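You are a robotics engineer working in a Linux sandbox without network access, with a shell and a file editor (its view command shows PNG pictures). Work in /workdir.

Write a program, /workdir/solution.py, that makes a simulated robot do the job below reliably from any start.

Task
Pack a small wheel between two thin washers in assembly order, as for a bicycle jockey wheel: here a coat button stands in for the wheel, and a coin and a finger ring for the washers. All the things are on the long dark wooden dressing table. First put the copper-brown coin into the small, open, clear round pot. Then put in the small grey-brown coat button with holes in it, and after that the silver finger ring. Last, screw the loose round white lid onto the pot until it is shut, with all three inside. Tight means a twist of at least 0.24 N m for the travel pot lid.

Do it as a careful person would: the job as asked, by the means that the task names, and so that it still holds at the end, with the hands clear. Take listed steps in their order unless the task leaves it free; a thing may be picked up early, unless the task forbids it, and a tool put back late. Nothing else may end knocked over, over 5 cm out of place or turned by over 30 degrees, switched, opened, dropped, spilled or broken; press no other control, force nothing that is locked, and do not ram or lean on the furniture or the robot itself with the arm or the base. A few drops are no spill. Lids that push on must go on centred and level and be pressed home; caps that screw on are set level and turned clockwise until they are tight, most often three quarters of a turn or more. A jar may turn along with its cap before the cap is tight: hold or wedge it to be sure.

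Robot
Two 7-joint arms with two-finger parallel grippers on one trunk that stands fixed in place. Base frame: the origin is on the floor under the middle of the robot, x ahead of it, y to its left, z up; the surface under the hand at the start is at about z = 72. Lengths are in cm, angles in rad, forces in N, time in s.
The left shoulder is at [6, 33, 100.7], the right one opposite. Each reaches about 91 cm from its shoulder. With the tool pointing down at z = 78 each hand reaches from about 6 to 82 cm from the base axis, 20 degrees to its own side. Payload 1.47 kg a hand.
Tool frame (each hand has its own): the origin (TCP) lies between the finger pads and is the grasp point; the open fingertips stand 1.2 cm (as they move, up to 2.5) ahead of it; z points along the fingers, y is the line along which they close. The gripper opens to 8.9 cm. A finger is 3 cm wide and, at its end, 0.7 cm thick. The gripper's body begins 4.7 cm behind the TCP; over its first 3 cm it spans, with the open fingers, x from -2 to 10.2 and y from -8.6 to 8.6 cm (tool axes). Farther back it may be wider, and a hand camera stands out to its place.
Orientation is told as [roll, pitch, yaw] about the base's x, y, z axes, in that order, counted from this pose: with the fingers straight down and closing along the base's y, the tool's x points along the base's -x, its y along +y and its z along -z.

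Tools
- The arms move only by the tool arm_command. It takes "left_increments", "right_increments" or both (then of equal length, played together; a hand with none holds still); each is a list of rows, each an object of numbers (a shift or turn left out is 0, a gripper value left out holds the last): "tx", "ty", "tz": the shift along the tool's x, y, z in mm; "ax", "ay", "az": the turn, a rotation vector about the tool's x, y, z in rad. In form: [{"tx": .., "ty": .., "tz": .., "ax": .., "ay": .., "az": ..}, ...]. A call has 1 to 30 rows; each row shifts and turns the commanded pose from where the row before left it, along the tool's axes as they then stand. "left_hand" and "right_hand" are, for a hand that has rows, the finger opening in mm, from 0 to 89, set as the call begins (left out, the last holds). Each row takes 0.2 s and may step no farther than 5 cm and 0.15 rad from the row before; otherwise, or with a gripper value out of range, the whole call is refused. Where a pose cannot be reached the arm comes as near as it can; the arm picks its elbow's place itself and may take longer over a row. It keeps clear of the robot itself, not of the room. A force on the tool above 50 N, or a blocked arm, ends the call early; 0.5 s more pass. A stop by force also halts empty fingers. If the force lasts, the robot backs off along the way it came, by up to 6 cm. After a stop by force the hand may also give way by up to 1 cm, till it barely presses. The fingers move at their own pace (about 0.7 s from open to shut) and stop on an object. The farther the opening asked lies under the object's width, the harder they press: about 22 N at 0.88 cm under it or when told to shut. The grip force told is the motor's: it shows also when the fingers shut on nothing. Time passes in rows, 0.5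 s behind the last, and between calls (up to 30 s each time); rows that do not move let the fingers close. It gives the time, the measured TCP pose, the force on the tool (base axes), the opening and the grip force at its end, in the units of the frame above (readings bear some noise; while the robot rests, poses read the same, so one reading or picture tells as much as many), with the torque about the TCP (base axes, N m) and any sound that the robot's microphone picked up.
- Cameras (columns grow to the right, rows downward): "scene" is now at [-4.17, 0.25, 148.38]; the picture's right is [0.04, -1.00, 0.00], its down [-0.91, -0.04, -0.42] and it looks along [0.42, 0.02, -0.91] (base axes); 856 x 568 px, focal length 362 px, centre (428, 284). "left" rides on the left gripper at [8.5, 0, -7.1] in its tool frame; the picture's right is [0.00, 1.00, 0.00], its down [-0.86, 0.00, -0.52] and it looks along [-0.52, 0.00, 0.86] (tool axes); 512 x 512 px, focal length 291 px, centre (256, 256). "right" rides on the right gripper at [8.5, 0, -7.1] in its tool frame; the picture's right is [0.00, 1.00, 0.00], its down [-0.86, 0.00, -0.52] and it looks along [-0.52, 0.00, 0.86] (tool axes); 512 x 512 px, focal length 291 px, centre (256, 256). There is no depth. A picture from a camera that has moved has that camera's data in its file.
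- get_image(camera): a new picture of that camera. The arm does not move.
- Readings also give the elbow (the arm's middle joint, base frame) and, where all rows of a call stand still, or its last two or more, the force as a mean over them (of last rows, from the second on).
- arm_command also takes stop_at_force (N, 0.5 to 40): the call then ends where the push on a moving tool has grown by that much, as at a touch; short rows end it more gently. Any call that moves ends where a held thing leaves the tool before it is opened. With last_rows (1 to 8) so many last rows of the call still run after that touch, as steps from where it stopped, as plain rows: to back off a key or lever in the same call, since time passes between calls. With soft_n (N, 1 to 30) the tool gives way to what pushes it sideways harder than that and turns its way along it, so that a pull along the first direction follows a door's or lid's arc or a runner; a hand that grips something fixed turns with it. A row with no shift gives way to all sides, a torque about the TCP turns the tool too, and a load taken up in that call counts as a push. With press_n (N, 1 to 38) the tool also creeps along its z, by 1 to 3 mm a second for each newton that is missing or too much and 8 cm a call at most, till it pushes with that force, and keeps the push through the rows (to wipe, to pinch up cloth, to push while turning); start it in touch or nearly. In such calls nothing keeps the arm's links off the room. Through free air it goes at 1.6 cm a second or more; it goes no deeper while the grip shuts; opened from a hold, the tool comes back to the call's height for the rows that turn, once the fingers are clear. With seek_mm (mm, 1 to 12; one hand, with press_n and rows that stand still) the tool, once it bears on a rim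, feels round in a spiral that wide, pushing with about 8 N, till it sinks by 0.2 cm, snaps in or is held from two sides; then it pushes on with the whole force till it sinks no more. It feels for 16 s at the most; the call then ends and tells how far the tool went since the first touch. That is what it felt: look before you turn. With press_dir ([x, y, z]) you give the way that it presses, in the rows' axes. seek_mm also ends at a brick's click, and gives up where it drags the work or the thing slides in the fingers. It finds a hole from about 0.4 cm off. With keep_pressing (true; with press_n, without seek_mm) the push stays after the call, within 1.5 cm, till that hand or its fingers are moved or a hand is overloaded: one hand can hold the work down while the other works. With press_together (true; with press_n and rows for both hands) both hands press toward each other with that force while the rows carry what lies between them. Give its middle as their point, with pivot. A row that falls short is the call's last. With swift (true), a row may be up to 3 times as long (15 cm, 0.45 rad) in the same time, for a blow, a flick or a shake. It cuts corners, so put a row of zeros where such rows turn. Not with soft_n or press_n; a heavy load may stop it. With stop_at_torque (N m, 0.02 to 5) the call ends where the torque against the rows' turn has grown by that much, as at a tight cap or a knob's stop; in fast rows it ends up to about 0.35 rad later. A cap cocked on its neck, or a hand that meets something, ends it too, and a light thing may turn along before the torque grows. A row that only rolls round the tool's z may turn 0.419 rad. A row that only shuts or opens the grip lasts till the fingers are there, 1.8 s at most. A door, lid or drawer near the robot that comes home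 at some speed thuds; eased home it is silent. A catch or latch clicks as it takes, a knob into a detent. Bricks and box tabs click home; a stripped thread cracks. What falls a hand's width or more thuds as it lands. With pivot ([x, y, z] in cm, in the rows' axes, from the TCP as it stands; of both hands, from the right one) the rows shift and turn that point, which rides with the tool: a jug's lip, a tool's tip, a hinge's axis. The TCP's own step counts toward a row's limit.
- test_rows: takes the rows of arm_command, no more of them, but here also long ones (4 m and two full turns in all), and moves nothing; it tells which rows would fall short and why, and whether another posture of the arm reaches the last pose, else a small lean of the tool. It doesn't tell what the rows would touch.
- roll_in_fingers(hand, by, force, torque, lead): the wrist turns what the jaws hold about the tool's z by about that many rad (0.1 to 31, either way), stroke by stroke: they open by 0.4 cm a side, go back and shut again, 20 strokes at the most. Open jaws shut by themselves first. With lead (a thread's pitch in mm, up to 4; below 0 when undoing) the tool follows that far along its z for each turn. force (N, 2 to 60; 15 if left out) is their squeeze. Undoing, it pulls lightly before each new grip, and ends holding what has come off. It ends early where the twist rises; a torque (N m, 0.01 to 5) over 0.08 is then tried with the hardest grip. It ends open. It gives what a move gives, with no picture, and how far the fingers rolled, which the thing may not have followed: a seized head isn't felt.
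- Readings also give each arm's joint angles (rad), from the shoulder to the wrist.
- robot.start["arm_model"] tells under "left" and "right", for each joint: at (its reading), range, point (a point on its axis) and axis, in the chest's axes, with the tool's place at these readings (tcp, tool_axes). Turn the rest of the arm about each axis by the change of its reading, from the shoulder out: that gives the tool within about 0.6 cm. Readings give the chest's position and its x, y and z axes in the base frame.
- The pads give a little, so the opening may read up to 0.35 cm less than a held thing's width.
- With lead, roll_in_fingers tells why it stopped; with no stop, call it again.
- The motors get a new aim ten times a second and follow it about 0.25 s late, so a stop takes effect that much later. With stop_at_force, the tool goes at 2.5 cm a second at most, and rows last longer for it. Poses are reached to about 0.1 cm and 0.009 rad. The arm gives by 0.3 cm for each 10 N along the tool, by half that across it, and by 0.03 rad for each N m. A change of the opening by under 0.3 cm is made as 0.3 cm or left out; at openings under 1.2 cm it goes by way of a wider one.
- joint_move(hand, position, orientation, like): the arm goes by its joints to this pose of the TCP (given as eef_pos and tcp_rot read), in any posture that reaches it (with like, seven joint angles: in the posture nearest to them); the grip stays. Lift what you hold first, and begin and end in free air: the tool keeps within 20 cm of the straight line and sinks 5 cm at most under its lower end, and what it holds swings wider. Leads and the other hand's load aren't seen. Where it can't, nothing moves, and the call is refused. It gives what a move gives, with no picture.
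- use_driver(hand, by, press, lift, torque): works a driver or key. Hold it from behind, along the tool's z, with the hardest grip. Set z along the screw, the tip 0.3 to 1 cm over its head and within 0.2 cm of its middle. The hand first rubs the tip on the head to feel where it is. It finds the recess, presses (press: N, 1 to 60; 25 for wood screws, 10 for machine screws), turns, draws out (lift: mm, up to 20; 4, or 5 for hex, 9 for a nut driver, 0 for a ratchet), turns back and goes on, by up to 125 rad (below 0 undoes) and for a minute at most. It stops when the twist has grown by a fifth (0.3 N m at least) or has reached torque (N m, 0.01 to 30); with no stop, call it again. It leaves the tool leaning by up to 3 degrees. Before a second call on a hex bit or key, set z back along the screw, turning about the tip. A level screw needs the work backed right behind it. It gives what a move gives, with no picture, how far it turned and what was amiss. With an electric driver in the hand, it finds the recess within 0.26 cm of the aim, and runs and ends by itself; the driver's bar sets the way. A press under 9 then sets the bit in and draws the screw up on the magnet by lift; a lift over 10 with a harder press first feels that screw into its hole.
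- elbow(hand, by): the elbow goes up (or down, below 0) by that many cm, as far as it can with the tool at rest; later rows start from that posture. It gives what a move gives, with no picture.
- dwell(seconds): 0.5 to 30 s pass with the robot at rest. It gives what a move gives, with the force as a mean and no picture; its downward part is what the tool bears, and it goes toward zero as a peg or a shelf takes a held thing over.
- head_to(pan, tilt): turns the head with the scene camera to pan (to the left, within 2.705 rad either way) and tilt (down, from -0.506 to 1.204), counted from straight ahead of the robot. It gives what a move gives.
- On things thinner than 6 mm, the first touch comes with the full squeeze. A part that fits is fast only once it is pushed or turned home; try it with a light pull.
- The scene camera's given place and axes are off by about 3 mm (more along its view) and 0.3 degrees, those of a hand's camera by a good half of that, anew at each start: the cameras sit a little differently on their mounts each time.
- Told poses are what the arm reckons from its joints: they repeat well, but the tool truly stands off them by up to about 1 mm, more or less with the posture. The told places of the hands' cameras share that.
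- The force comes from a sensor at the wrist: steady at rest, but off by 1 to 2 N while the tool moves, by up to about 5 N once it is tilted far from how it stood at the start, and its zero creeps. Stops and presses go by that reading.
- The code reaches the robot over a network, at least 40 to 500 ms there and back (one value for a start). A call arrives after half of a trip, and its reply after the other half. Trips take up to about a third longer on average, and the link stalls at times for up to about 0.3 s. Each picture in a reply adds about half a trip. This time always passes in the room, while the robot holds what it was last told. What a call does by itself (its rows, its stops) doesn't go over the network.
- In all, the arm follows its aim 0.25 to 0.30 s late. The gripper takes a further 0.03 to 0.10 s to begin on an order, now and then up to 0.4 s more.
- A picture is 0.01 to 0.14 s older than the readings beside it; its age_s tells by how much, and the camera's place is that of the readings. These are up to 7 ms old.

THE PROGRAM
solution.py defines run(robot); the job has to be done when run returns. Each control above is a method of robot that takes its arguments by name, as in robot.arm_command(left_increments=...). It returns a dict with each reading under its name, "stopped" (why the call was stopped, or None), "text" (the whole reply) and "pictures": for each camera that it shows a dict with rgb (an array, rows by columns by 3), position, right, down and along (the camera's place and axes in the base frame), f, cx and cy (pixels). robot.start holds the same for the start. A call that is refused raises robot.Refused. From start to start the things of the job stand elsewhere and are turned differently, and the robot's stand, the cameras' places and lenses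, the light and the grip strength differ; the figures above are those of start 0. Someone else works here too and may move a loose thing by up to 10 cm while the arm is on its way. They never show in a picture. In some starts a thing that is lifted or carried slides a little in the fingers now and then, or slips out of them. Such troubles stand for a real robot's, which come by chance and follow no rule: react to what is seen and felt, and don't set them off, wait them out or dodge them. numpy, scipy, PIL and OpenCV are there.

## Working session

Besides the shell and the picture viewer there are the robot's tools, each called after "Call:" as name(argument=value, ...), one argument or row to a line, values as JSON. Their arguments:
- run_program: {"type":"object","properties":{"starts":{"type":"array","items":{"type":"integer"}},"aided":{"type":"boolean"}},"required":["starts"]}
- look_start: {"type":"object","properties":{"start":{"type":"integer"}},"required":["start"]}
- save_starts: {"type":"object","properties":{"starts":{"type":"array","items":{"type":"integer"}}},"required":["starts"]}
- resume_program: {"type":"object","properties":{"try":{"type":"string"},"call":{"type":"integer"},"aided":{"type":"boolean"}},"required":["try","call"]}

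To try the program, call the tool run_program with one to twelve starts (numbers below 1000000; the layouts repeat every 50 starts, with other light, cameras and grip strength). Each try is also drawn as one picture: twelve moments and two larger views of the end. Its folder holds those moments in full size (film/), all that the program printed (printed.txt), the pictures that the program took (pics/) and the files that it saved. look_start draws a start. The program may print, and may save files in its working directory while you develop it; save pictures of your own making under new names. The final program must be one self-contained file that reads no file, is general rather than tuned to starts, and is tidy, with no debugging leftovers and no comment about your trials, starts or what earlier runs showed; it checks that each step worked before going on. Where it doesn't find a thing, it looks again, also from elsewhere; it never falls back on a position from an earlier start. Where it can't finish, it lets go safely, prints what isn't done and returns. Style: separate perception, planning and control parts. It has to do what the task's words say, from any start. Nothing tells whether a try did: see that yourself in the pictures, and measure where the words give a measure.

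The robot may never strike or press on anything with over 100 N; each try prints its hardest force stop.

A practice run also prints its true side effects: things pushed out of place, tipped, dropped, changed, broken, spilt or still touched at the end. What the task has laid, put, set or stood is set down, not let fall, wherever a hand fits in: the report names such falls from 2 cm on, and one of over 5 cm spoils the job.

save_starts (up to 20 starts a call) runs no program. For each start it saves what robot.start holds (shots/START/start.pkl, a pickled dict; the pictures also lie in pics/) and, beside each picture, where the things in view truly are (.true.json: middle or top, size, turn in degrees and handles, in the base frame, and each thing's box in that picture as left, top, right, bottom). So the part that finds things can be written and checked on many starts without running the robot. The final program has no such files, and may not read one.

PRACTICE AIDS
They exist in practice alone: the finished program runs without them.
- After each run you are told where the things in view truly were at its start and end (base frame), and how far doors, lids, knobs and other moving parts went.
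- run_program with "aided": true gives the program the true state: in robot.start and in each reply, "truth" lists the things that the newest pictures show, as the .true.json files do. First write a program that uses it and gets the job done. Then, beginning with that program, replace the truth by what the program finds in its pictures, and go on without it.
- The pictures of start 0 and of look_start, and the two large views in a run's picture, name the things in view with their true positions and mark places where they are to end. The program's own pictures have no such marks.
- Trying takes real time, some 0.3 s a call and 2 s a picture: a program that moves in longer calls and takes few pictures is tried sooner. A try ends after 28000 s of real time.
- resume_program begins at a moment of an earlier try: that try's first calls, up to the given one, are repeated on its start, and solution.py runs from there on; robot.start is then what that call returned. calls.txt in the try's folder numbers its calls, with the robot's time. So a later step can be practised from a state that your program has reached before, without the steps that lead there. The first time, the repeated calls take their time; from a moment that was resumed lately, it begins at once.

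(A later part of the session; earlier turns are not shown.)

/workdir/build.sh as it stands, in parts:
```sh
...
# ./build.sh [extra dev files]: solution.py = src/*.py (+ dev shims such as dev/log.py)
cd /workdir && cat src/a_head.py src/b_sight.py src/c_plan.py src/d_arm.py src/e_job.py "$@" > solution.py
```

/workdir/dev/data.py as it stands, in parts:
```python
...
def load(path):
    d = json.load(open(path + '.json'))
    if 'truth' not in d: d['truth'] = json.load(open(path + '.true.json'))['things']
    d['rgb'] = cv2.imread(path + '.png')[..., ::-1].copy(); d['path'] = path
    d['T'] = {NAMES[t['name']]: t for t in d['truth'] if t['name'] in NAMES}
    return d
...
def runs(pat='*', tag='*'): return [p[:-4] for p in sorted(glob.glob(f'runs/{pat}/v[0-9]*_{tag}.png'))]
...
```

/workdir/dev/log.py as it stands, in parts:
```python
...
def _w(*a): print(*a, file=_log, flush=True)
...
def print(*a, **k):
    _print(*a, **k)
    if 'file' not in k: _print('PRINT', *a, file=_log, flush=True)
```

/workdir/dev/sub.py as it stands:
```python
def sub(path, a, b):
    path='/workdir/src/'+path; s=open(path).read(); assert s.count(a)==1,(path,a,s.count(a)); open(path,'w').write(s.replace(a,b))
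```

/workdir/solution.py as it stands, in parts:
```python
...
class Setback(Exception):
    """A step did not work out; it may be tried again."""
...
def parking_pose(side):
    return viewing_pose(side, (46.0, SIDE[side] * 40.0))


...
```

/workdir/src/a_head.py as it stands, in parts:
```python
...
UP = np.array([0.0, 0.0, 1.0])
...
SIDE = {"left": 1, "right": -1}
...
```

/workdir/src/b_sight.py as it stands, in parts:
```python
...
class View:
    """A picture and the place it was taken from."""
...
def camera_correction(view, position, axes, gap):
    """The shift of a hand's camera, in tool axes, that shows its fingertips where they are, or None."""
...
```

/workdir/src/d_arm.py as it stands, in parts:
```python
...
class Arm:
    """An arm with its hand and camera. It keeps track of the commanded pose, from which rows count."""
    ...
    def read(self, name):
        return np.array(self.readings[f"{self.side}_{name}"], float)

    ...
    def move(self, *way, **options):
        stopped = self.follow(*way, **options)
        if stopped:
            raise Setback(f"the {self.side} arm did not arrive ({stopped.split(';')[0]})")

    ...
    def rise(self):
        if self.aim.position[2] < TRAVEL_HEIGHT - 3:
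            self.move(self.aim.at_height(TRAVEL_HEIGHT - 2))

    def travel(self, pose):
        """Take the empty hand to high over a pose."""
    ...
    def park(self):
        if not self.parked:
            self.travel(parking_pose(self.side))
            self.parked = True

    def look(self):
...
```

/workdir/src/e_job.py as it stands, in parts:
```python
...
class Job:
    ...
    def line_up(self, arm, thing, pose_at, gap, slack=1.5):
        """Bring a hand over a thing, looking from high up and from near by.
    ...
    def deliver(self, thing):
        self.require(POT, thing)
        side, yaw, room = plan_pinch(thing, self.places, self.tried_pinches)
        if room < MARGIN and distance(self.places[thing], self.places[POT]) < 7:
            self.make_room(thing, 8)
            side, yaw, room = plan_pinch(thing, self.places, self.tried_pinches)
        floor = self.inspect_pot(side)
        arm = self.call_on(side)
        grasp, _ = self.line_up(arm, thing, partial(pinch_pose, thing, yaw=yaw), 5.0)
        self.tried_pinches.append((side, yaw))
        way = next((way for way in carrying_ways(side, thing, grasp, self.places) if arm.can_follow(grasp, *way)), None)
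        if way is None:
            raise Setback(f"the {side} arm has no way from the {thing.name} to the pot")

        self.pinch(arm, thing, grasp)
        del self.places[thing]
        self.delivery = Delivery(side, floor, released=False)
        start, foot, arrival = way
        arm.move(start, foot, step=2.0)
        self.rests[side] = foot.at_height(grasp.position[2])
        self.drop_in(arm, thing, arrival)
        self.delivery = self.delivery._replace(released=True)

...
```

View /tmp/m.png

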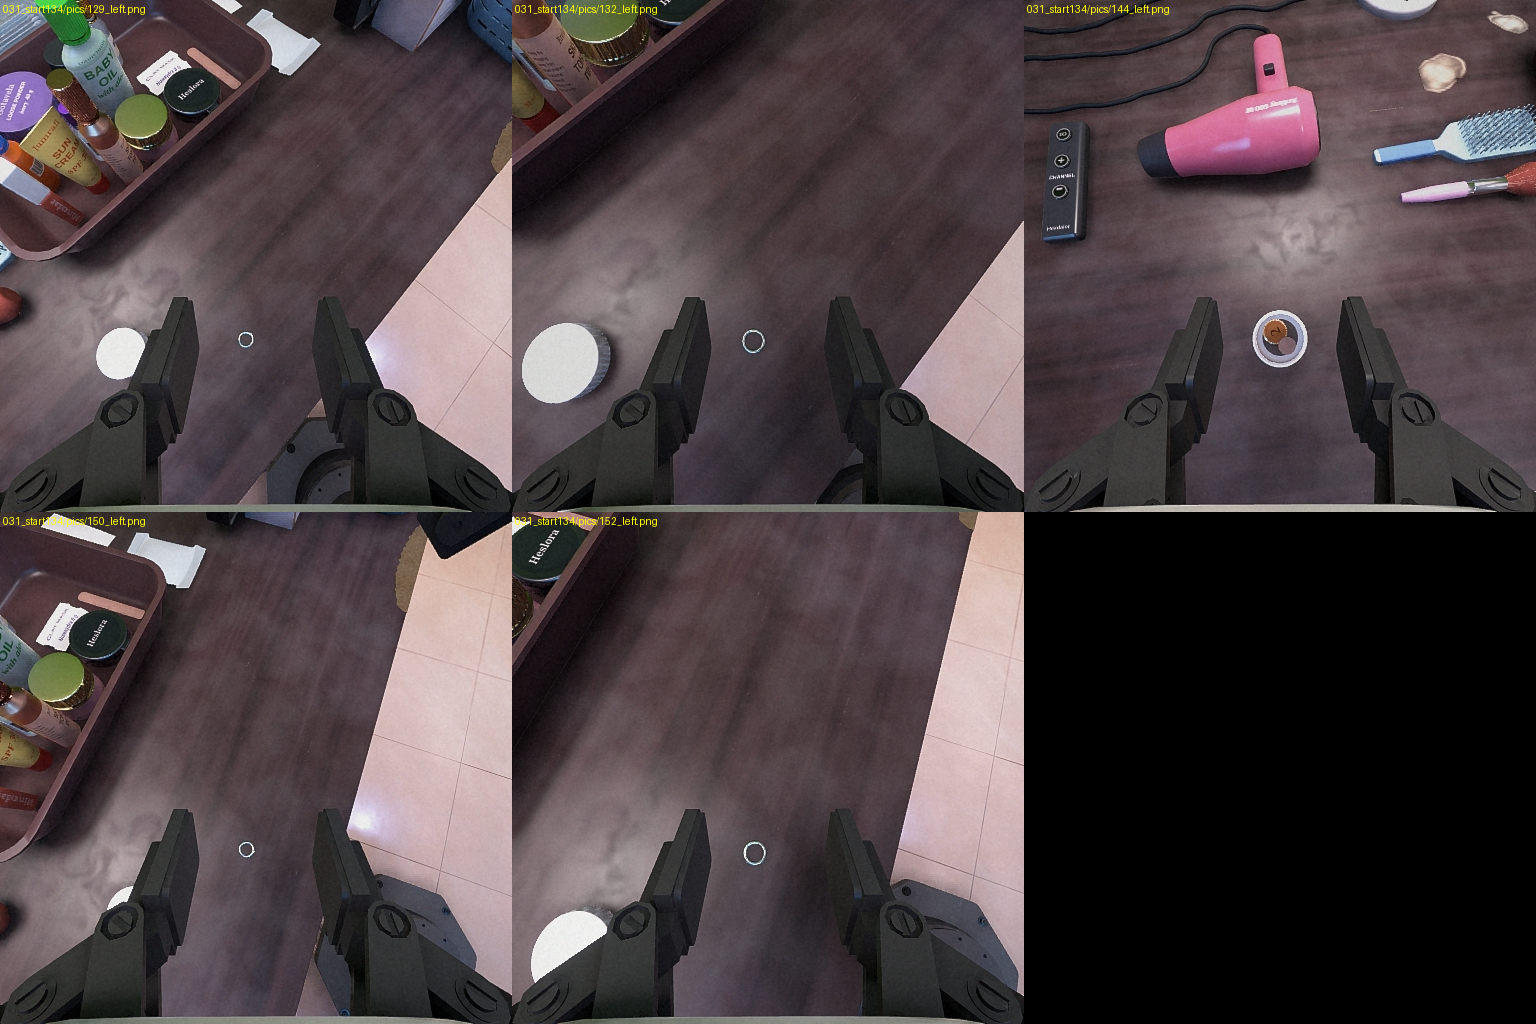

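```bash
cd /workdir && cat > /tmp/p.py <<'EOF'
import sys; sys.path.insert(0,'dev')
from sub import sub
sub('d_arm.py','''        if not self.parked:
            self.travel(parking_pose(self.side))
            self.parked = True
''','''        """Take the hand aside by the joints or, where they find no way, carefully in a straight line."""
        if not self.parked:
            try:
                self.travel(parking_pose(self.side))
            except Setback:
                self.rise()
                self.move(parking_pose(self.side), stop_at_force=15)
            self.parked = True
''')
sub('e_job.py','''        grasp, _ = self.line_up(arm, thing, partial(pinch_pose, thing, yaw=yaw), 5.0)
        self.tried_pinches.append((side, yaw))
''','''        self.tried_pinches.append((side, yaw))
        grasp, _ = self.line_up(arm, thing, partial(pinch_pose, thing, yaw=yaw), 5.0)
''')
EOF
python3 /tmp/p.py; cat build.sh; cat > dev/refuse.py <<'EOF'

_travel = Arm.travel
def _travel2(self, pose):
    if sys._getframe(1).f_code.co_name == 'park' and self.readings['time'] > 40:
        self.rise(); _w('   INJECTED REFUSAL', self.side, self.aim); raise Setback('injected refusal')
    return _travel(self, pose)
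Arm.travel = _travel2
EOF
cat dev/log.py dev/refuse.py > /tmp/shim.py; ./build.sh /tmp/shim.py; python3 dev/smoke.py; tail -8 solution.py
```

```text
#!/bin/sh
# ./build.sh [extra dev files]: solution.py = src/*.py (+ dev shims such as dev/log.py)
cd /workdir && cat src/a_head.py src/b_sight.py src/c_plan.py src/d_arm.py src/e_job.py "$@" > solution.py
{'pot': [59.6, 10.2], 'lid': [60.1, -3.2], 'button': [53.9, -0.9], 'ring': [50.2, -11.3], 'coin': [55.1, 13.3]} True
unknown set()
unused {'__doc__', '__builtins__', '_', '__init__'}
long []
    if 'file' not in k: _print('PRINT', *a, file=_log, flush=True)

_travel = Arm.travel
def _travel2(self, pose):
    if sys._getframe(1).f_code.co_name == 'park' and self.readings['time'] > 40:
        self.rise(); _w('   INJECTED REFUSAL', self.side, self.aim); raise Setback('injected refusal')
    return _travel(self, pose)
Arm.travel = _travel2
```

Call:
run_program(
  starts=[160,134],
  aided=true,
)

```text
start 160: the program ran to its end; ended at 383 s after 223 calls; force stops 0; side effects: none; picture: runs/032_start160/film.png
truly, at the start (base frame, cm): coin middle [47.3, 12.3, 72.1], turned 23.0 degrees; travel pot middle [44.2, -11.9, 75.1], turned -70.0 degrees; coat button middle [49.6, -8.8, 72.2], turned 97.0 degrees; finger ring middle [47.8, -23.7, 72.1], turned -137.0 degrees; powder brush middle [67.3, -1.7, 73.2], turned -32.0 degrees; toner cap middle [68.8, -26.6, 84.4], turned -40.0 degrees; travel pot lid middle [55.0, -13.0, 72.7], turned -90.0 degrees; hair dryer middle [80.8, 24.3, 75.4], turned 90.0 degrees; hair brush middle [73.5, -2.0, 73.2], turned -86.0 degrees; coral lip tint cap middle [70.0, -18.7, 80.4], turned -78.0 degrees; toner bottle middle [68.8, -26.6, 79.0],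 turned -40.0 degrees; hair dryer switch middle [82.6, 19.0, 76.9], slid to -0.0 (shut 0.0, open 1.4); eye cream jar lid middle [70.6, -31.3, 76.2], turned -90.0 degrees; serum cap middle [75.7, -19.3, 81.0], turned -160.0 degrees; coral lip tint middle [70.0, -18.7, 75.8], turned -78.0 degrees; baby oil cap middle [77.4, -31.7, 83.7], turned -82.0 degrees
truly, at the end (base frame, cm): travel pot middle [44.1, -11.7, 75.1], turned -74.0 degrees; coat button middle [43.8, -10.6, 72.7], turned 60.0 degrees; toner cap middle [68.8, -26.6, 84.4], turned -40.0 degrees; toner bottle middle [68.8, -26.6, 79.0], turned -40.0 degrees; eye cream jar lid middle [70.6, -31.3, 76.2], turned -90.0 degrees; powder compact lid middle [71.3, -38.7, 73.9], turned to -0.0 degrees (shut 0.0, open 110.0); travel pot lid middle [44.1, -11.7, 77.8], turned 9.0 degrees; eye cream jar middle [70.6, -31.3, 74.5], turned -90.0 degrees; powder compact middle [71.4, -38.7, 72.9], turned -90.0 degrees; channel down button middle [72.5, 43.5, 73.7], slid to -0.0 (shut 0.0, open 0.2); television power button middle [63.1, -63.0, 75.9], slid to -0.0 (shut 0.0, open 0.2); cloudy pouch middle [70.0, -52.5, 72.6]; baby oil cap middle [77.4, -31.7, 83.7], turned -82.0 degrees; sun cream tube middle [71.2, -23.1, 77.9], turned 105.0 degrees; emery board middle [73.2, -43.9, 72.5], turned 0.0 degrees; violet perfume cap middle [74.0, -26.3, 78.8], turned -40.0 degrees
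truly, parts that move: hair dryer switch slides from 0 (shut) to 14 (open) mm: -0 at the start, -0 to -0 on the way, -0 at the end; channel down button slides from 0 (shut) to 2 (open) mm: -0 at the start, -0 to -0 on the way, -0 at the end; channel up button slides from 0 (shut) to 2 (open) mm: -0 at the start, -0 to -0 on the way, -0 at the end; standby button slides from 0 (shut) to 2 (open) mm: -0 at the start, -0 to -0 on the way, -0 at the end; powder compact lid turns from 0 (shut) to 110 (open) degrees: -0 at the start, -0 to -0 on the way, -0 at the end; television power button slides from 0 (shut) to 2 (open) mm: -0 at the start, -0 to -0 on the way, -0 at the end; top chest drawer slides from 0 (shut) to 328 (open) mm: 0 at the start, 0 to 0 on the way, 0 at the end; hair mist bottle button slides from 0 (shut) to 5 (open) mm: -0 at the start, -0 to -0 on the way, -0 at the end
The coin is in the pot.
The button is in the pot.
The ring is in the pot.
The lid is on: it went round by 251 degrees and took 0.40 N m.
The job is done.

start 134: the program ran to its end; ended at 361 s after 220 calls; force stops 0; side effects: none; picture: runs/032_start134/film.png
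truly, at the start (base frame, cm): coin middle [53.8, 19.9, 72.1], turned -136.0 degrees; travel pot middle [59.1, 26.5, 75.1], turned 8.0 degrees; coat button middle [51.9, -4.1, 72.2], turned -87.0 degrees; finger ring middle [52.0, -17.0, 72.1], turned -90.0 degrees; hair dryer middle [85.8, 29.3, 75.4], turned 90.0 degrees; channel down button middle [77.5, 48.5, 73.7], slid to -0.0 (shut 0.0, open 0.2); television remote middle [79.5, 48.5, 72.8], turned -90.0 degrees; channel up button middle [81.3, 48.5, 73.7], slid to -0.0 (shut 0.0, open 0.2); hair dryer switch middle [87.6, 24.0, 76.9], slid to -0.0 (shut 0.0, open 1.4); travel pot lid middle [60.0, -8.0, 72.7], turned -90.0 degrees; standby button middle [84.8, 48.5, 73.7], slid to -0.0 (shut 0.0, open 0.2); sponge middle [75.0, 60.0, 73.6]; powder brush middle [72.3, 3.3, 73.2], turned -32.0 degrees; toner cap middle [73.8, -21.6, 84.4], turned -40.0 degrees
truly, at the end (base frame, cm): travel pot middle [59.2, 26.3, 75.1], turned 9.0 degrees; travel pot lid middle [59.2, 26.3, 77.8], turned 8.0 degrees; television power button middle [68.1, -58.0, 75.9], slid to -0.0 (shut 0.0, open 0.2); toner cap middle [73.8, -21.6, 84.4], turned -40.0 degrees; cotton pad box middle [64.2, -64.9, 77.5], turned -90.0 degrees; cloudy pouch middle [75.0, -47.5, 72.6]; powder compact lid middle [76.3, -33.7, 73.9], turned to -0.0 degrees (shut 0.0, open 110.0); eye cream jar lid middle [75.6, -26.3, 76.2], turned -90.0 degrees; toner bottle middle [73.8, -21.6, 79.0], turned -40.0 degrees; powder compact middle [76.4, -33.7, 72.9], turned -90.0 degrees; eye cream jar middle [75.6, -26.3, 74.5], turned -90.0 degrees; emery board middle [78.2, -38.9, 72.5], turned 0.0 degrees; channel down button middle [77.5, 48.5, 73.7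], slid to -0.0 (shut 0.0, open 0.2); baby oil cap middle [82.4, -26.7, 83.7], turned -82.0 degrees; television remote middle [79.5, 48.5, 72.8], turned -90.0 degrees; sun cream tube middle [76.2, -18.1, 77.9], turned 105.0 degrees
truly, parts that move: channel down button slides from 0 (shut) to 2 (open) mm: -0 at the start, -0 to -0 on the way, -0 at the end; channel up button slides from 0 (shut) to 2 (open) mm: -0 at the start, -0 to -0 on the way, -0 at the end; hair dryer switch slides from 0 (shut) to 14 (open) mm: -0 at the start, -0 to -0 on the way, -0 at the end; standby button slides from 0 (shut) to 2 (open) mm: -0 at the start, -0 to -0 on the way, -0 at the end; television power button slides from 0 (shut) to 2 (open) mm: -0 at the start, -0 to -0 on the way, -0 at the end; powder compact lid turns from 0 (shut) to 110 (open) degrees: -0 at the start, -0 to -0 on the way, -0 at the end; top chest drawer slides from 0 (shut) to 328 (open) mm: 0 at the start, 0 to 0 on the way, 0 at the end; middle chest drawer slides from 0 (shut) to 328 (open) mm: 0 at the start, 0 to 0 on the way, 0 at the end
The coin is in the pot.
The button is in the pot.
Setback in the step 'put the ring into the pot': the fingers did not get down to the table beside the ring
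The ring is in the pot.
The lid is on: it went round by 250 degrees and took 0.41 N m.
The job is done.
```

```bash
cd /workdir && grep -n -B14 -A32 "get down" runs/032_start134/log.txt | grep -v "PIC\|CAMERA" | cut -c1-175; grep -c INJECTED runs/032*/log.txt; for f in $(grep -l "get down" runs/02[2368]*/log.txt); do echo == $f; grep -B6 "get down" $f | cut -c1-150; done
```

```text
161-     saw lid [60.08, -8.08] [0.08, -0.08] 
162-     saw ring [52.07, -17.1] [0.07, -0.1] 
163-89 line_up<deliver l arm_comma 3  [50.88, -17.24, 81.85] g5.02 F[0.8, -0.5, 0.2] M-0.02  
164-89 observe<line_up l get_image   [50.88, -17.24, 81.85] g5.02 F[0.8, -0.5, 0.2] M-0.02  
167-     saw lid [60.08, -8.01] [0.08, -0.01] 
168-     saw ring [52.05, -17.05] [0.05, -0.05] 
169-89 deliver<pack l test_rows 7  [50.88, -17.24, 81.85] g5.02 F[0.8, -0.5, 0.2] M-0.02  every row is in reach
170-    GRASP [50.83, -17.18, 74.8] 0.02 [0.86, 0.66, 0.0, 2.019, 0.08, -0.34, -0.051]
171-90 pinch<_pinch2 l arm_comma 1 {'left_hand': 13.0} [50.84, -17.24, 81.81] g1.32 F[0.3, -0.6, -0.1] M0.01  
172-94 pinch<_pinch2 l arm_comma 14 {'stop_at_force': 5} [50.81, -17.2, 75.32] g1.32 F[0.7, -0.3, 0.1] M-0.04  
173-95 pinch<_pinch2 l arm_comma 10 {'stop_at_force': 2} [50.8, -17.19, 74.98] g1.32 F[0.9, -0.5, 0.6] M-0.02 stopped in row 5 (left hand): the force on the tool changed by as
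174-96 pinch<_pinch2 l arm_comma 1  [50.8, -17.19, 74.98] g1.32 F[0.5, 0.2, 2.4] M-0.06  
175:PRINT Setback in the step 'put the ring into the pot': the fingers did not get down to the table beside the ring
176-98 withdraw l arm_comma 4  [50.74, -17.13, 90.02] g1.32 F[0.7, -0.9, 0.4] M0.0  
177-   INJECTED REFUSAL left Pose(position=array([ 50.8 , -17.19,  90.  ]), yaw=np.float64(2.3174388868850797), pitch=np.float64(0.8030000000000005))
178-121 withdraw l arm_comma 15 {'stop_at_force': 15} [46.09, 40.02, 92.05] g1.32 F[-0.1, -0.1, -1.5] M0.01  
179-    PLAN_PINCH ('left', np.float64(1.9145407957198466), np.float64(4.402136223136637))
180-125 line_up<look_down l joint_mov   [58.48, 26.57, 91.96] g1.32 F[-0.1, 0.3, -1.3] M-0.03  
181-126 line_up<look_down l arm_comma 1 {'left_hand': 50.0} [58.46, 26.57, 91.95] g5.02 F[0.1, 0.2, -1.4] M-0.03  
182-126 observe<line_up l get_image   [58.46, 26.57, 91.95] g5.02 F[0.1, 0.2, -1.4] M-0.03  
185-     saw pot [59.18, 26.42] [0.08, -0.08] 
186-127 line_up<look_down l arm_comma 2  [58.45, 26.46, 84.28] g5.02 F[0.2, 0.0, -1.3] M-0.01  
187-127 observe<line_up l get_image   [58.45, 26.46, 84.28] g5.02 F[0.2, 0.0, -1.3] M-0.01  
190-     saw pot [59.19, 26.44] [0.09, -0.06] 
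191-128 line_up<deliver l arm_comma 2  [58.4, 26.54, 89.93] g5.02 F[0.2, 0.2, -1.4] M-0.03  
192-131 line_up<deliver l joint_mov   [50.89, -16.72, 91.99] g5.02 F[0.9, -0.8, 1.3] M-0.07  
193-131 line_up<deliver l arm_comma 1 {'left_hand': 50.0} [50.9, -16.69, 91.96] g5.02 F[0.9, -0.5, 1.0] M-0.07  
194-131 observe<line_up l get_image   [50.9, -16.69, 91.96] g5.02 F[0.9, -0.5, 1.0] M-0.07  
197-     saw ring [52.09, -17.03] [0.09, -0.13] 
198-133 line_up<deliver l arm_comma 3  [50.98, -16.71, 81.83] g5.02 F[0.9, -0.7, 1.1] M-0.07  
199-133 observe<line_up l get_image   [50.98, -16.71, 81.83] g5.02 F[0.9, -0.7, 1.1] M-0.07  
202-     saw ring [52.07, -16.98] [0.07, -0.08] 
203-133 deliver<pack l test_rows 7  [50.98, -16.71, 81.83] g5.02 F[0.9, -0.7, 1.1] M-0.07  every row is in reach
204-    GRASP [50.9, -16.63, 74.8] -0.39 [0.159, 0.796, 0.787, 1.955, 0.531, -0.161, -1.208]
205-134 pinch<_pinch2 l arm_comma 1 {'left_hand': 13.0} [50.95, -16.68, 81.79] g1.32 F[0.8, -0.7, 1.2] M-0.06  
206-138 pinch<_pinch2 l arm_comma 14 {'stop_at_force': 5} [50.88, -16.58, 75.28] g1.32 F[0.8, -0.5, 1.0] M-0.06  
207-140 pinch<_pinch2 l arm_comma 10 {'stop_at_force': 2} [50.89, -16.59, 74.91] g1.32 F[0.6, -0.6, 1.1] M-0.04 stopped in row 6 (left hand): the force on the tool changed by 
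runs/032_start134/log.txt:6
runs/032_start160/log.txt:5
== runs/028_start81/log.txt
203 deliver<pack r test_rows 6  [52.84, -21.35, 81.79] g5.0 F[0.2, -0.1, 0.1] M0.01  every row is in reach
    GRASP [52.87, -21.33, 74.8] 0.01 [0.237, 0.321, -0.009, 2.723, -0.033, -0.705, 0.005]
205 pinch<_pinch2 r arm_comma 1 {'right_hand': 13.0} [52.82, -21.35, 81.8] g1.27 F[0.1, -0.1, 0.0] M0.01  
209 pinch<_pinch2 r arm_comma 14 {'stop_at_force': 5} [52.94, -21.31, 75.25] g1.27 F[-0.1, -0.3, 0.0] M0.03  
210 pinch<_pinch2 r arm_comma 10 {'stop_at_force': 2} [52.92, -21.31, 75.04] g1.27 F[-0.1, -0.1, 1.0] M0.01 stopped in row 5 (right hand): the force o
211 pinch<_pinch2 r arm_comma 1  [52.92, -21.31, 75.0] g1.27 F[0.1, -0.2, 2.9] M0.03  
PRINT Setback in the step 'put the ring into the pot': the fingers did not get down to the table beside the ring
--
270 deliver<pack r test_rows 6  [56.28, -26.48, 81.84] g5.0 F[-0.2, -0.4, 0.5] M0.04  every row is in reach
    GRASP [56.26, -26.57, 74.8] -0.19 [0.716, 0.401, -0.471, 2.63, 0.199, -0.611, 0.199]
272 pinch<_pinch2 r arm_comma 1 {'right_hand': 13.0} [56.29, -26.49, 81.8] g1.27 F[-0.4, -0.4, 0.4] M0.04  
275 pinch<_pinch2 r arm_comma 14 {'stop_at_force': 5} [56.36, -26.5, 75.27] g1.27 F[0.0, -0.5, 0.4] M0.05  
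277 pinch<_pinch2 r arm_comma 10 {'stop_at_force': 2} [56.38, -26.51, 75.05] g1.27 F[-0.1, -0.4, 0.7] M0.05 stopped in row 5 (right hand): the force o
278 pinch<_pinch2 r arm_comma 1  [56.39, -26.51, 75.02] g1.27 F[-0.1, -0.5, 1.7] M0.05  
PRINT Setback in the step 'put the ring into the pot': the fingers did not get down to the table beside the ring
--
353 deliver<pack r test_rows 6  [56.02, -25.9, 81.79] g5.0 F[-0.1, -0.3, 0.2] M0.02  every row is in reach
    GRASP [56.09, -25.9, 74.8] -0.59 [-1.805, -0.572, 1.946, 2.311, -1.78, 0.03, 2.599]
356 pinch<_pinch2 r arm_comma 1 {'right_hand': 13.0} [56.03, -25.89, 81.82] g1.27 F[0.1, -0.3, 0.1] M0.03  
360 pinch<_pinch2 r arm_comma 14 {'stop_at_force': 5} [56.14, -25.86, 75.28] g1.27 F[-0.1, -0.4, 0.0] M0.04  
362 pinch<_pinch2 r arm_comma 10 {'stop_at_force': 2} [56.17, -25.98, 75.02] g1.27 F[-0.8, -0.3, 1.9] M0.05 stopped in row 5 (right hand): the force o
363 pinch<_pinch2 r arm_comma 1  [56.19, -25.92, 75.03] g1.27 F[0.0, -0.8, 2.0] M0.01  
PRINT Setback in the step 'put the ring into the pot': the fingers did not get down to the table beside the ring
--
382 deliver<pack r test_rows 6  [57.22, -26.81, 81.85] g5.0 F[0.0, -0.3, 0.3] M0.02  every row is in reach
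    GRASP [57.14, -26.81, 74.8] 0.63 [0.052, 0.255, -0.038, 2.332, 1.756, 0.52, -2.335]
384 pinch<_pinch2 r arm_comma 1 {'right_hand': 13.0} [57.17, -26.81, 81.8] g1.27 F[-0.1, -0.2, 0.2] M0.01  
388 pinch<_pinch2 r arm_comma 14 {'stop_at_force': 5} [57.14, -26.88, 75.36] g1.27 F[0.0, -0.2, -0.1] M0.02  
390 pinch<_pinch2 r arm_comma 10 {'stop_at_force': 2} [57.14, -26.85, 75.05] g1.27 F[-0.2, -0.1, 0.0] M0.0 stopped in row 6 (right hand): the force on
391 pinch<_pinch2 r arm_comma 1  [57.15, -26.84, 75.01] g1.27 F[-0.5, -0.2, 1.7] M0.0  
PRINT Setback in the step 'put the ring into the pot': the fingers did not get down to the table beside the ring
--
409 deliver<pack r test_rows 6  [56.26, -26.21, 81.75] g5.0 F[0.2, -0.4, -0.3] M0.05  every row is in reach
    GRASP [56.23, -26.23, 74.8] -0.19 [0.695, 0.4, -0.438, 2.628, 0.222, -0.613, 0.178]
411 pinch<_pinch2 r arm_comma 1 {'right_hand': 13.0} [56.25, -26.2, 81.8] g1.27 F[-0.1, -0.4, 0.0] M0.04  
415 pinch<_pinch2 r arm_comma 14 {'stop_at_force': 5} [56.23, -26.28, 75.37] g1.27 F[0.0, -0.5, -0.1] M0.05  
417 pinch<_pinch2 r arm_comma 10 {'stop_at_force': 2} [56.26, -26.28, 75.02] g1.27 F[0.2, -0.3, 1.2] M0.03 stopped in row 6 (right hand): the force on
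418 pinch<_pinch2 r arm_comma 1  [56.19, -26.23, 75.02] g1.27 F[0.6, -0.3, 2.3] M0.04  
PRINT Setback in the step 'put the ring into the pot': the fingers did not get down to the table beside the ring
--
435 deliver<pack r test_rows 6  [56.51, -26.58, 81.83] g5.0 F[-0.3, -0.4, 0.1] M0.04  every row is in reach
    GRASP [56.54, -26.59, 74.8] 0.22 [-0.297, 0.386, 0.241, 2.601, -0.419, -0.611, -0.019]
437 pinch<_pinch2 r arm_comma 1 {'right_hand': 13.0} [56.49, -26.59, 81.84] g1.27 F[0.0, -0.5, -0.1] M0.05  
440 pinch<_pinch2 r arm_comma 14 {'stop_at_force': 5} [56.59, -26.63, 75.25] g1.27 F[0.0, -0.1, 0.1] M0.01  
442 pinch<_pinch2 r arm_comma 10 {'stop_at_force': 2} [56.61, -26.62, 75.06] g1.27 F[-0.2, -0.1, 0.9] M0.0 stopped in row 5 (right hand): the force on
443 pinch<_pinch2 r arm_comma 1  [56.61, -26.62, 75.03] g1.27 F[-0.1, 0.0, 2.4] M0.01  
PRINT Setback in the step 'put the ring into the pot': the fingers did not get down to the table beside the ring
```

```bash
cd /workdir && grep -n "saw ring\|GRASP\|TRUTH ring\|PRINT\|CAMERA\|'stop_at_force': 2" runs/028_start81/log.txt | awk -F: '$1>250' | cut -c1-165 | grep -B3 -A3 "GRASP" | head -90
```

```text
254:    CAMERA_CORRECTION [-0.   -0.17  0.06]
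256:     saw ring [53.92, -20.31] [0.12, 0.09] 
258:    GRASP [52.7, -20.43, 74.8] 0.01 [0.885, 0.738, -0.037, 1.859, -0.009, -0.255, 0.037]
261:184 pinch<_pinch2 l arm_comma 10 {'stop_at_force': 2} [52.74, -20.47, 74.89] g1.24 F[-0.1, -0.1, 0.3] M0.04 stopped in row 7 (left hand): the force on the tool c
265:PRINT Setback in the step 'put the ring into the pot': the fingers have missed the ring
273:    CAMERA_CORRECTION None
--
287:     saw ring [53.29, -20.19] [-0.51, 0.11] 
291:    CAMERA_CORRECTION None
293:     saw ring [53.32, -20.19] [-0.48, 0.11] 
295:    GRASP [52.87, -21.33, 74.8] 0.01 [0.237, 0.321, -0.009, 2.723, -0.033, -0.705, 0.005]
298:210 pinch<_pinch2 r arm_comma 10 {'stop_at_force': 2} [52.92, -21.31, 75.04] g1.27 F[-0.1, -0.1, 1.0] M0.01 stopped in row 5 (right hand): the force on the tool 
300:PRINT Setback in the step 'put the ring into the pot': the fingers did not get down to the table beside the ring
308:    CAMERA_CORRECTION [-0.   -0.15  0.14]
--
321:     saw ring [53.92, -20.25] [0.12, 0.05] 
325:    CAMERA_CORRECTION [-0.   -0.14  0.06]
326:     saw ring [53.9, -20.29] [0.1, 0.01] 
328:    GRASP [52.74, -19.91, 74.8] -0.4 [0.255, 0.852, 0.677, 1.822, 0.244, -0.093, -0.93]
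330:   TRUTH ring [53.8, -20.3, 72.1] -> [57.5, -25.9, 72.1] tilt 0
332:236 pinch<_pinch2 l arm_comma 10 {'stop_at_force': 2} [52.77, -19.86, 74.83] g1.27 F[0.0, -0.8, -0.1] M0.04 stopped in row 8 (left hand): the force on the tool c
336:PRINT Setback in the step 'put the ring into the pot': the fingers have missed the ring
--
380:     saw ring [57.02, -25.63] [-0.48, 0.27] 
384:    CAMERA_CORRECTION None
386:     saw ring [57.05, -25.64] [-0.45, 0.26] 
388:    GRASP [56.26, -26.57, 74.8] -0.19 [0.716, 0.401, -0.471, 2.63, 0.199, -0.611, 0.199]
391:277 pinch<_pinch2 r arm_comma 10 {'stop_at_force': 2} [56.38, -26.51, 75.05] g1.27 F[-0.1, -0.4, 0.7] M0.05 stopped in row 5 (right hand): the force on the tool 
393:PRINT Setback in the step 'put the ring into the pot': the fingers did not get down to the table beside the ring
401:    CAMERA_CORRECTION [-0.   -0.15  0.07]
--
415:     saw ring [57.57, -25.74] [0.07, 0.16] 
419:    CAMERA_CORRECTION [-0.   -0.11  0.34]
421:     saw ring [57.59, -25.77] [0.09, 0.13] 
423:    GRASP [56.5, -26.34, 74.8] 0.41 [1.377, 1.065, -0.639, 1.422, 0.243, 0.112, 0.538]
426:301 pinch<_pinch2 l arm_comma 10 {'stop_at_force': 2} [56.56, -26.39, 74.91] g1.27 F[-0.3, -0.5, 0.8] M0.06 stopped in row 6 (left hand): the force on the tool c
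430:PRINT Setback in the step 'put the ring into the pot': the left arm did not arrive (stopped in row 4 (left hand): the held thing left the tool)
437:    CAMERA_CORRECTION [-0.   -0.14  0.1 ]
--
492:     saw ring [57.14, -25.32] [-0.36, 0.38] 
496:    CAMERA_CORRECTION None
498:     saw ring [57.18, -25.34] [-0.32, 0.36] 
506:    GRASP [56.09, -25.9, 74.8] -0.59 [-1.805, -0.572, 1.946, 2.311, -1.78, 0.03, 2.599]
509:362 pinch<_pinch2 r arm_comma 10 {'stop_at_force': 2} [56.17, -25.98, 75.02] g1.27 F[-0.8, -0.3, 1.9] M0.05 stopped in row 5 (right hand): the force on the tool 
511:PRINT Setback in the step 'put the ring into the pot': the fingers did not get down to the table beside the ring
519:    CAMERA_CORRECTION None
--
533:     saw ring [56.99, -25.59] [-0.51, -0.09] 
537:    CAMERA_CORRECTION None
539:     saw ring [57.01, -25.59] [-0.49, -0.09] 
541:    GRASP [57.14, -26.81, 74.8] 0.63 [0.052, 0.255, -0.038, 2.332, 1.756, 0.52, -2.335]
544:390 pinch<_pinch2 r arm_comma 10 {'stop_at_force': 2} [57.14, -26.85, 75.05] g1.27 F[-0.2, -0.1, 0.0] M0.0 stopped in row 6 (right hand): the force on the tool c
546:PRINT Setback in the step 'put the ring into the pot': the fingers did not get down to the table beside the ring
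554:    CAMERA_CORRECTION None
--
568:     saw ring [57.0, -25.28] [-0.5, 0.22] 
572:    CAMERA_CORRECTION None
574:     saw ring [57.01, -25.29] [-0.49, 0.21] 
576:    GRASP [56.23, -26.23, 74.8] -0.19 [0.695, 0.4, -0.438, 2.628, 0.222, -0.613, 0.178]
579:417 pinch<_pinch2 r arm_comma 10 {'stop_at_force': 2} [56.26, -26.28, 75.02] g1.27 F[0.2, -0.3, 1.2] M0.03 stopped in row 6 (right hand): the force on the tool c
581:PRINT Setback in the step 'put the ring into the pot': the fingers did not get down to the table beside the ring
589:    CAMERA_CORRECTION None
--
603:     saw ring [56.87, -25.43] [-0.53, 0.07] 
607:    CAMERA_CORRECTION None
609:     saw ring [56.9, -25.41] [-0.5, 0.09] 
611:    GRASP [56.54, -26.59, 74.8] 0.22 [-0.297, 0.386, 0.241, 2.601, -0.419, -0.611, -0.019]
614:442 pinch<_pinch2 r arm_comma 10 {'stop_at_force': 2} [56.61, -26.62, 75.06] g1.27 F[-0.2, -0.1, 0.9] M0.0 stopped in row 5 (right hand): the force on the tool c
616:PRINT Setback in the step 'put the ring into the pot': the fingers did not get down to the table beside the ring
624:    CAMERA_CORRECTION [-0.   -0.18  0.13]
--
637:     saw ring [57.45, -25.4] [0.15, 0.1] 
641:    CAMERA_CORRECTION [-0.   -0.1   0.03]
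642:     saw ring [57.45, -25.43] [0.15, 0.07] 
644:    GRASP [56.23, -25.52, 74.8] 0.01 [0.871, 0.895, -0.009, 1.55, 0.017, -0.101, -0.005]
647:466 pinch<_pinch2 l arm_comma 10 {'stop_at_force': 2} [56.25, -25.43, 74.87] g1.27 F[0.1, -0.8, 0.0] M0.05 stopped in row 8 (left hand): the force on the tool ch
650:   TRUTH ring [57.1, -25.6, 72.1] -> [53.9, 16.2, 72.7] tilt 1
655:   TRUTH ring [53.9, 16.2, 72.7] -> [57.0, 20.9, 78.9] tilt 0
```

```bash
cd /workdir && cat > dev/ring_stats.py <<'EOF'
# for each ring pinch of the aided tries: true ring place relative to the finger corner, in tool-aligned horizontal axes, and the outcome
import sys,glob,re,json; sys.path.insert(0,'dev')
from data import *
exec(open('src/a_head.py').read())
rows=[]
for f in sorted(p for r in sys.argv[1:] for p in glob.glob(f'runs/{r}_*/log.txt')):
    L=open(f).read().split('\n'); pic=None
    for i,l in enumerate(L):
        if 'PIC' in l: pic=l.split()[-1]
        if "{'left_hand': 13.0}" in l or "{'right_hand': 13.0}" in l:
            if 'pinch<' not in l: continue
            blk=L[i:i+12]
            if any('TRUTH ring' in b for b in blk[:3]): continue
            t=[b for b in blk if "'stop_at_force': 2" in b]
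            if not t: continue
            j=blk.index(t[0]); d=load(os.path.dirname(f)+'/'+pic)
            if 'ring' not in d['T']: continue
            pos=np.array(eval(re.search(r'\[[-\d., ]+\]',t[0]).group())); A=np.array(d['axes'])
            last=[b for b in blk[j:] if 'pinch<' in b and '_hand' not in b][-1]; zend=eval(re.search(r'\[[-\d., ]+\]',last).group())[2]
            corner=pos+A@np.array([-1.5,0,2.48]); e=np.array(d['T']['ring']['centre'])-corner
            y=A[:,1]; x=np.cross(y,UP); x*=np.sign(x@A[:,2])
            out=next((b.split(': ')[-1][:30] for b in blk[j:j+7] if 'PRINT' in b),'ok')
            g=next((re.search(r' g([\d.]+)',b).group(1) for b in blk[j:] if "_hand': 0.0" in b),'')
            rows.append((f.split('/')[1],d['side'][0],round(e@x,2),round(e@y+0.985,2),zend,g,out))
for r in rows:
    if r[-1]!='ok' or r[0].endswith('81'): print(*r)
ok=np.array([r[2:5] for r in rows if r[-1]=='ok']); print(len(ok),'ok; mean',ok.mean(0).round(2),'std',ok.std(0).round(2),'min',ok.min(0),'max',ok.max(0))
EOF
python3 dev/ring_stats.py 021 022 023 026 028 029 032
```

```text
021_start9 r -0.07 0.02 74.8 0.27 the held thing left the tool)
021_start9 l -0.07 0.01 74.84 0.27 the held thing left the tool)
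022_start21 l 0.05 -0.12 74.84 0.28 the held thing left the tool)
022_start35 l 0.05 0.11 74.8 0.27 the held thing left the tool)
022_start35 l 0.03 0.11 74.84 0.0 the fingers have missed the ri
022_start35 l -0.07 0.01 74.81 0.27 the held thing left the tool)
022_start35 l 0.08 0.09 74.8 0.27 the held thing left the tool)
023_start28 l 0.05 0.12 74.81 0.0 the fingers have missed the ri
026_start57 l -0.0 -0.05 74.82 0.31 the held thing left the tool)
026_start57 l 0.13 -0.12 74.84 0.27 the held thing left the tool)
026_start61 l 0.14 0.04 74.84 0.28 the held thing left the tool)
028_start72 l -0.04 -0.08 74.91 0.27 the held thing left the tool)
028_start72 l 0.15 -0.05 74.87 0.27 the held thing left the tool)
028_start81 l -0.07 0.16 74.89 0.0 the fingers have missed the ri
028_start81 r 0.37 0.23 75.0  the fingers did not get down t
028_start81 r 0.34 0.3 75.02  the fingers did not get down t
028_start81 l -0.1 0.14 74.91 0.27 the held thing left the tool)
028_start81 r 0.34 0.15 75.03  the fingers did not get down t
028_start81 r 0.44 0.23 75.01  the fingers did not get down t
028_start81 r 0.45 0.12 75.02  the fingers did not get down t
028_start81 r 0.4 0.21 75.03  the fingers did not get down t
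028_start81 l 0.01 0.23 74.87 0.27 ok
028_start83 l 0.19 0.06 74.71 0.0 the fingers have missed the ri
032_start134 l -0.07 -0.02 74.98  the fingers did not get down t
36 ok; mean [-0.000e+00  3.000e-02  7.483e+01] std [0.09 0.08 0.05] min [-0.23 -0.14 74.72] max [ 0.18  0.23 74.94]
```

```bash
cd /workdir && cat dev/ev17.py; timeout 560 python3 dev/ev17.py src/b_sight.py 2>&1 | tail -30
```

```text
import sys,pickle; sys.path.insert(0,'dev')
from data import *
import warnings; warnings.simplefilter('ignore')
exec(open('src/a_head.py').read()+open(sys.argv[1]).read())
np.set_printoptions(precision=3,suppress=True,linewidth=200)
TH={t.name:t for t in (*CONTENTS,POT,LID)}
from multiprocessing import Pool
def one(r):
    out=[]; C={'left':[],'right':[]}; none=0; dev=[]
    for p in runs(os.path.basename(r)):
        d=load(p); ax=np.array(d['axes']); tcp=np.array(d['tcp']); c_=C[d['side']]
        if 3<d['gap']<6.5 and 'drop' not in p:
            c=camera_correction(View(d),tcp,ax,d['gap'])
            if c is None: none+=1
            else: c_.append(c)
        v=View(d,ax@np.median(c_ or [np.zeros(3)],0))
        if 'line_up' not in p and 'drop' not in p: continue
        for k,t in d['T'].items():
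            c=np.array(t['centre']); th=TH[k]
            if 'drop' in p:
                if k!='pot' or distance(c,tcp)<3: continue
            elif distance(c,tcp)>2.5 or tcp[2]>88: continue
            if t['foot_top_z'][0]>72.1: continue
            q=find(v,th,c,1.5,.35,None); lat=ax[:2,1]; al=np.array([-lat[1],lat[0]])
            kind='drop' if 'drop' in p else ('small' if th in CONTENTS else k)+('.8' if ax[2,0]>.5 else '0')
            out.append((kind,p,None if q is None else ((q-c[:2])@al,(q-c[:2])@lat)))
    for c in C.values():
        if c: dev+=list(np.linalg.norm(np.array(c)-np.median(c,0),axis=1))
    return out,none,dev
if __name__=='__main__':
    R=[r for r in sorted(glob.glob('runs/02[1-9]*')+glob.glob('runs/03*')) if '027' not in r and os.path.exists(r+'/log.txt')]
    with Pool(4) as P: res=P.map(one,R)
    dev=np.concatenate([r[2] for r in res]); print('none',sum(r[1] for r in res),'of',len(dev),'dev',np.quantile(dev,(.5,.9,.97,.99,1)))
    O=[o for r in res for o in r[0]]
    print([o[1][5:40] for o in O if not o[2] and o[0]!='pot.8'])
    for kind in sorted({o[0] for o in O}):
        Y=np.array([o[2] for o in O if o[0]==kind and o[2]]); Y=Y[abs(Y).max(1)<1]
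        print(kind,len(Y),'missed',sum(o[0]==kind and not o[2] for o in O),'mean',Y.mean(0),'sd',Y.std(0),'max',abs(Y).max(0))
multiprocessing.pool.RemoteTraceback: 
"""
Traceback (most recent call last):
  File "/workdir/dev/ev17.py", line 24, in one
    q=find(v,th,c,1.5,.35,None); lat=ax[:2,1]; al=np.array([-lat[1],lat[0]])
  File "<string>", line 213, in find
TypeError: 'NoneType' object is not iterable
"""

The above exception was the direct cause of the following exception:

Traceback (most recent call last):
  File "/workdir/dev/ev17.py", line 32, in <module>
    with Pool(4) as P: res=P.map(one,R)
                           ~~~~~^^^^^^^
TypeError: 'NoneType' object is not iterable
```

```bash
cd /workdir && sed -i 's/1.5,.35,None)/1.5,.35,[])/' dev/ev17.py && timeout 560 python3 dev/ev17.py src/b_sight.py 2>&1 | tail -12
cat > dev/cal_unaided.py <<'EOF'
# replays the camera correction over the start-81 pictures, per hand
import sys,warnings; sys.path.insert(0,'dev'); warnings.simplefilter('ignore')
from data import *
exec(open('src/a_head.py').read()+open('src/b_sight.py').read())
bad=[]
for r in sorted(glob.glob('runs/02[1-9]*')+glob.glob('runs/032*')):
    if '027' in r: continue
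    for side in SIDE:
        C=[]
        for p in runs(os.path.basename(r)):
            d=json.load(open(p+'.json'))
            if d['side']!=side or not 3<d['gap']<6.5 or 'drop' in p: continue
            d=load(p); C.append(camera_correction(View(d),np.array(d['tcp']),np.array(d['axes']),d['gap']))
            if len(C)==8: break
        G=[c for c in C if c is not None]
        if C and (len(G)<0.6*len(C) or '81' in r): print(r,side,len(G),len(C),np.median(G,0).round(2) if G else None)
EOF
timeout 400 python3 dev/cal_unaided.py
```

```text
lid.8 45 missed 0 mean [0.002 0.003] sd [0.048 0.079] max [0.097 0.191]
lid0 89 missed 1 mean [-0.062  0.009] sd [0.071 0.051] max [0.227 0.144]
pot.8 380 missed 53 mean [ 0.006 -0.005] sd [0.046 0.054] max [0.145 0.168]
pot0 90 missed 1 mean [-0.02   0.001] sd [0.068 0.064] max [0.235 0.22 ]
small.8 148 missed 12 mean [ 0.005 -0.01 ] sd [0.057 0.06 ] max [0.174 0.206]
Traceback (most recent call last):
  File "/workdir/dev/ev17.py", line 37, in <module>
    Y=np.array([o[2] for o in O if o[0]==kind and o[2]]); Y=Y[abs(Y).max(1)<1]
                                                              ~~~~~~~~~~^^^
numpy.exceptions.AxisError: axis 1 is out of bounds for array of dimension 1
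runs/028_start81 left 8 8 [ 0.   -0.15  0.16]
runs/028_start81 right 8 8 [0.38 0.2  0.18]
```

```bash
cd /workdir && sed -i "s/for kind in sorted({o\[0\] for o in O})/for kind in sorted({o[0] for o in O if o[2]})/" dev/ev17.py && timeout 560 python3 dev/ev17.py src/b_sight.py 2>&1 | tail -9 | cut -c1-1800
```

```text
none 59 of 1975 dev [0.045 0.097 0.162 0.815 1.517]
['022_start25/v09_line_up-inspect_pot', '022_start25/v11_line_up-inspect_pot', '024_start24/v79_line_up-close_pot', '026_start61/v17_line_up-look_down-i', '026_start61/v19_line_up-look_down-i', '026_start61/v23_line_up-look_down-i', '026_start61/v26_line_up-look_down-i', '026_start61/v32_line_up-look_down-i', '026_start61/v36_line_up-look_down-h', '026_start62/v12_line_up-look_down-i', '026_start62/v14_line_up-look_down-i', '029_start20/v14_line_up-close_pot', '029_start29/v10_line_up-look_down-h', '029_start29/v12_line_up-close_pot', '029_start29/v19_line_up-look_down-h', '029_start29/v21_line_up-close_pot']
drop 111 missed 0 mean [-0.023 -0.003] sd [0.064 0.075] max [0.207 0.22 ]
lid.8 45 missed 0 mean [0.002 0.003] sd [0.048 0.079] max [0.097 0.191]
lid0 89 missed 1 mean [-0.062  0.009] sd [0.071 0.051] max [0.227 0.144]
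pot.8 380 missed 53 mean [ 0.006 -0.005] sd [0.046 0.054] max [0.145 0.168]
pot0 90 missed 1 mean [-0.02   0.001] sd [0.068 0.064] max [0.235 0.22 ]
small.8 148 missed 12 mean [ 0.005 -0.01 ] sd [0.057 0.06 ] max [0.174 0.206]
```

```bash
cd /workdir && python3 - <<'EOF'
import glob,re,numpy as np
D=[]
for f in sorted(glob.glob('runs/02[1-9]*/log.txt')+glob.glob('runs/032*/log.txt')):
    L=open(f).read().split('\n')
    for i,l in enumerate(L):
        if l.startswith('    GRASP'):
            gz=eval(re.search(r'\[[-\d., ]+\]',l).group())[2]
            blk=[b for b in L[i+1:i+11] if 'pinch<' in b]
            if not blk: continue
            op=re.search(r"_hand': ([\d.]+)",blk[0]); 
            ends=[b for b in blk[1:] if '_hand' not in b]
            if not ends or not op: continue
            z=eval(re.search(r'\[[-\d., ]+\]',ends[-1]).group())[2]
            D.append((round(float(op.group(1))),z-gz,f.split('/')[1]))
for o in sorted({d[0] for d in D}):
    v=np.array([d[1] for d in D if d[0]==o]); print(o,len(v),v.mean().round(3),v.std().round(3),np.sort(v)[[0,1,2,-8,-7,-3,-2,-1]].round(2) if len(v)>8 else v.round(2))
EOF
```

```text
13 65 0.043 0.076 [-0.09 -0.08 -0.08  0.14  0.18  0.22  0.23  0.23]
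26 43 0.003 0.042 [-0.1  -0.08 -0.08  0.04  0.04  0.07  0.07  0.12]
32 40 0.001 0.041 [-0.07 -0.06 -0.06  0.04  0.04  0.07  0.09  0.1 ]
55 4 -0.053 0.111 [-0.24  0.    0.05 -0.02]
```

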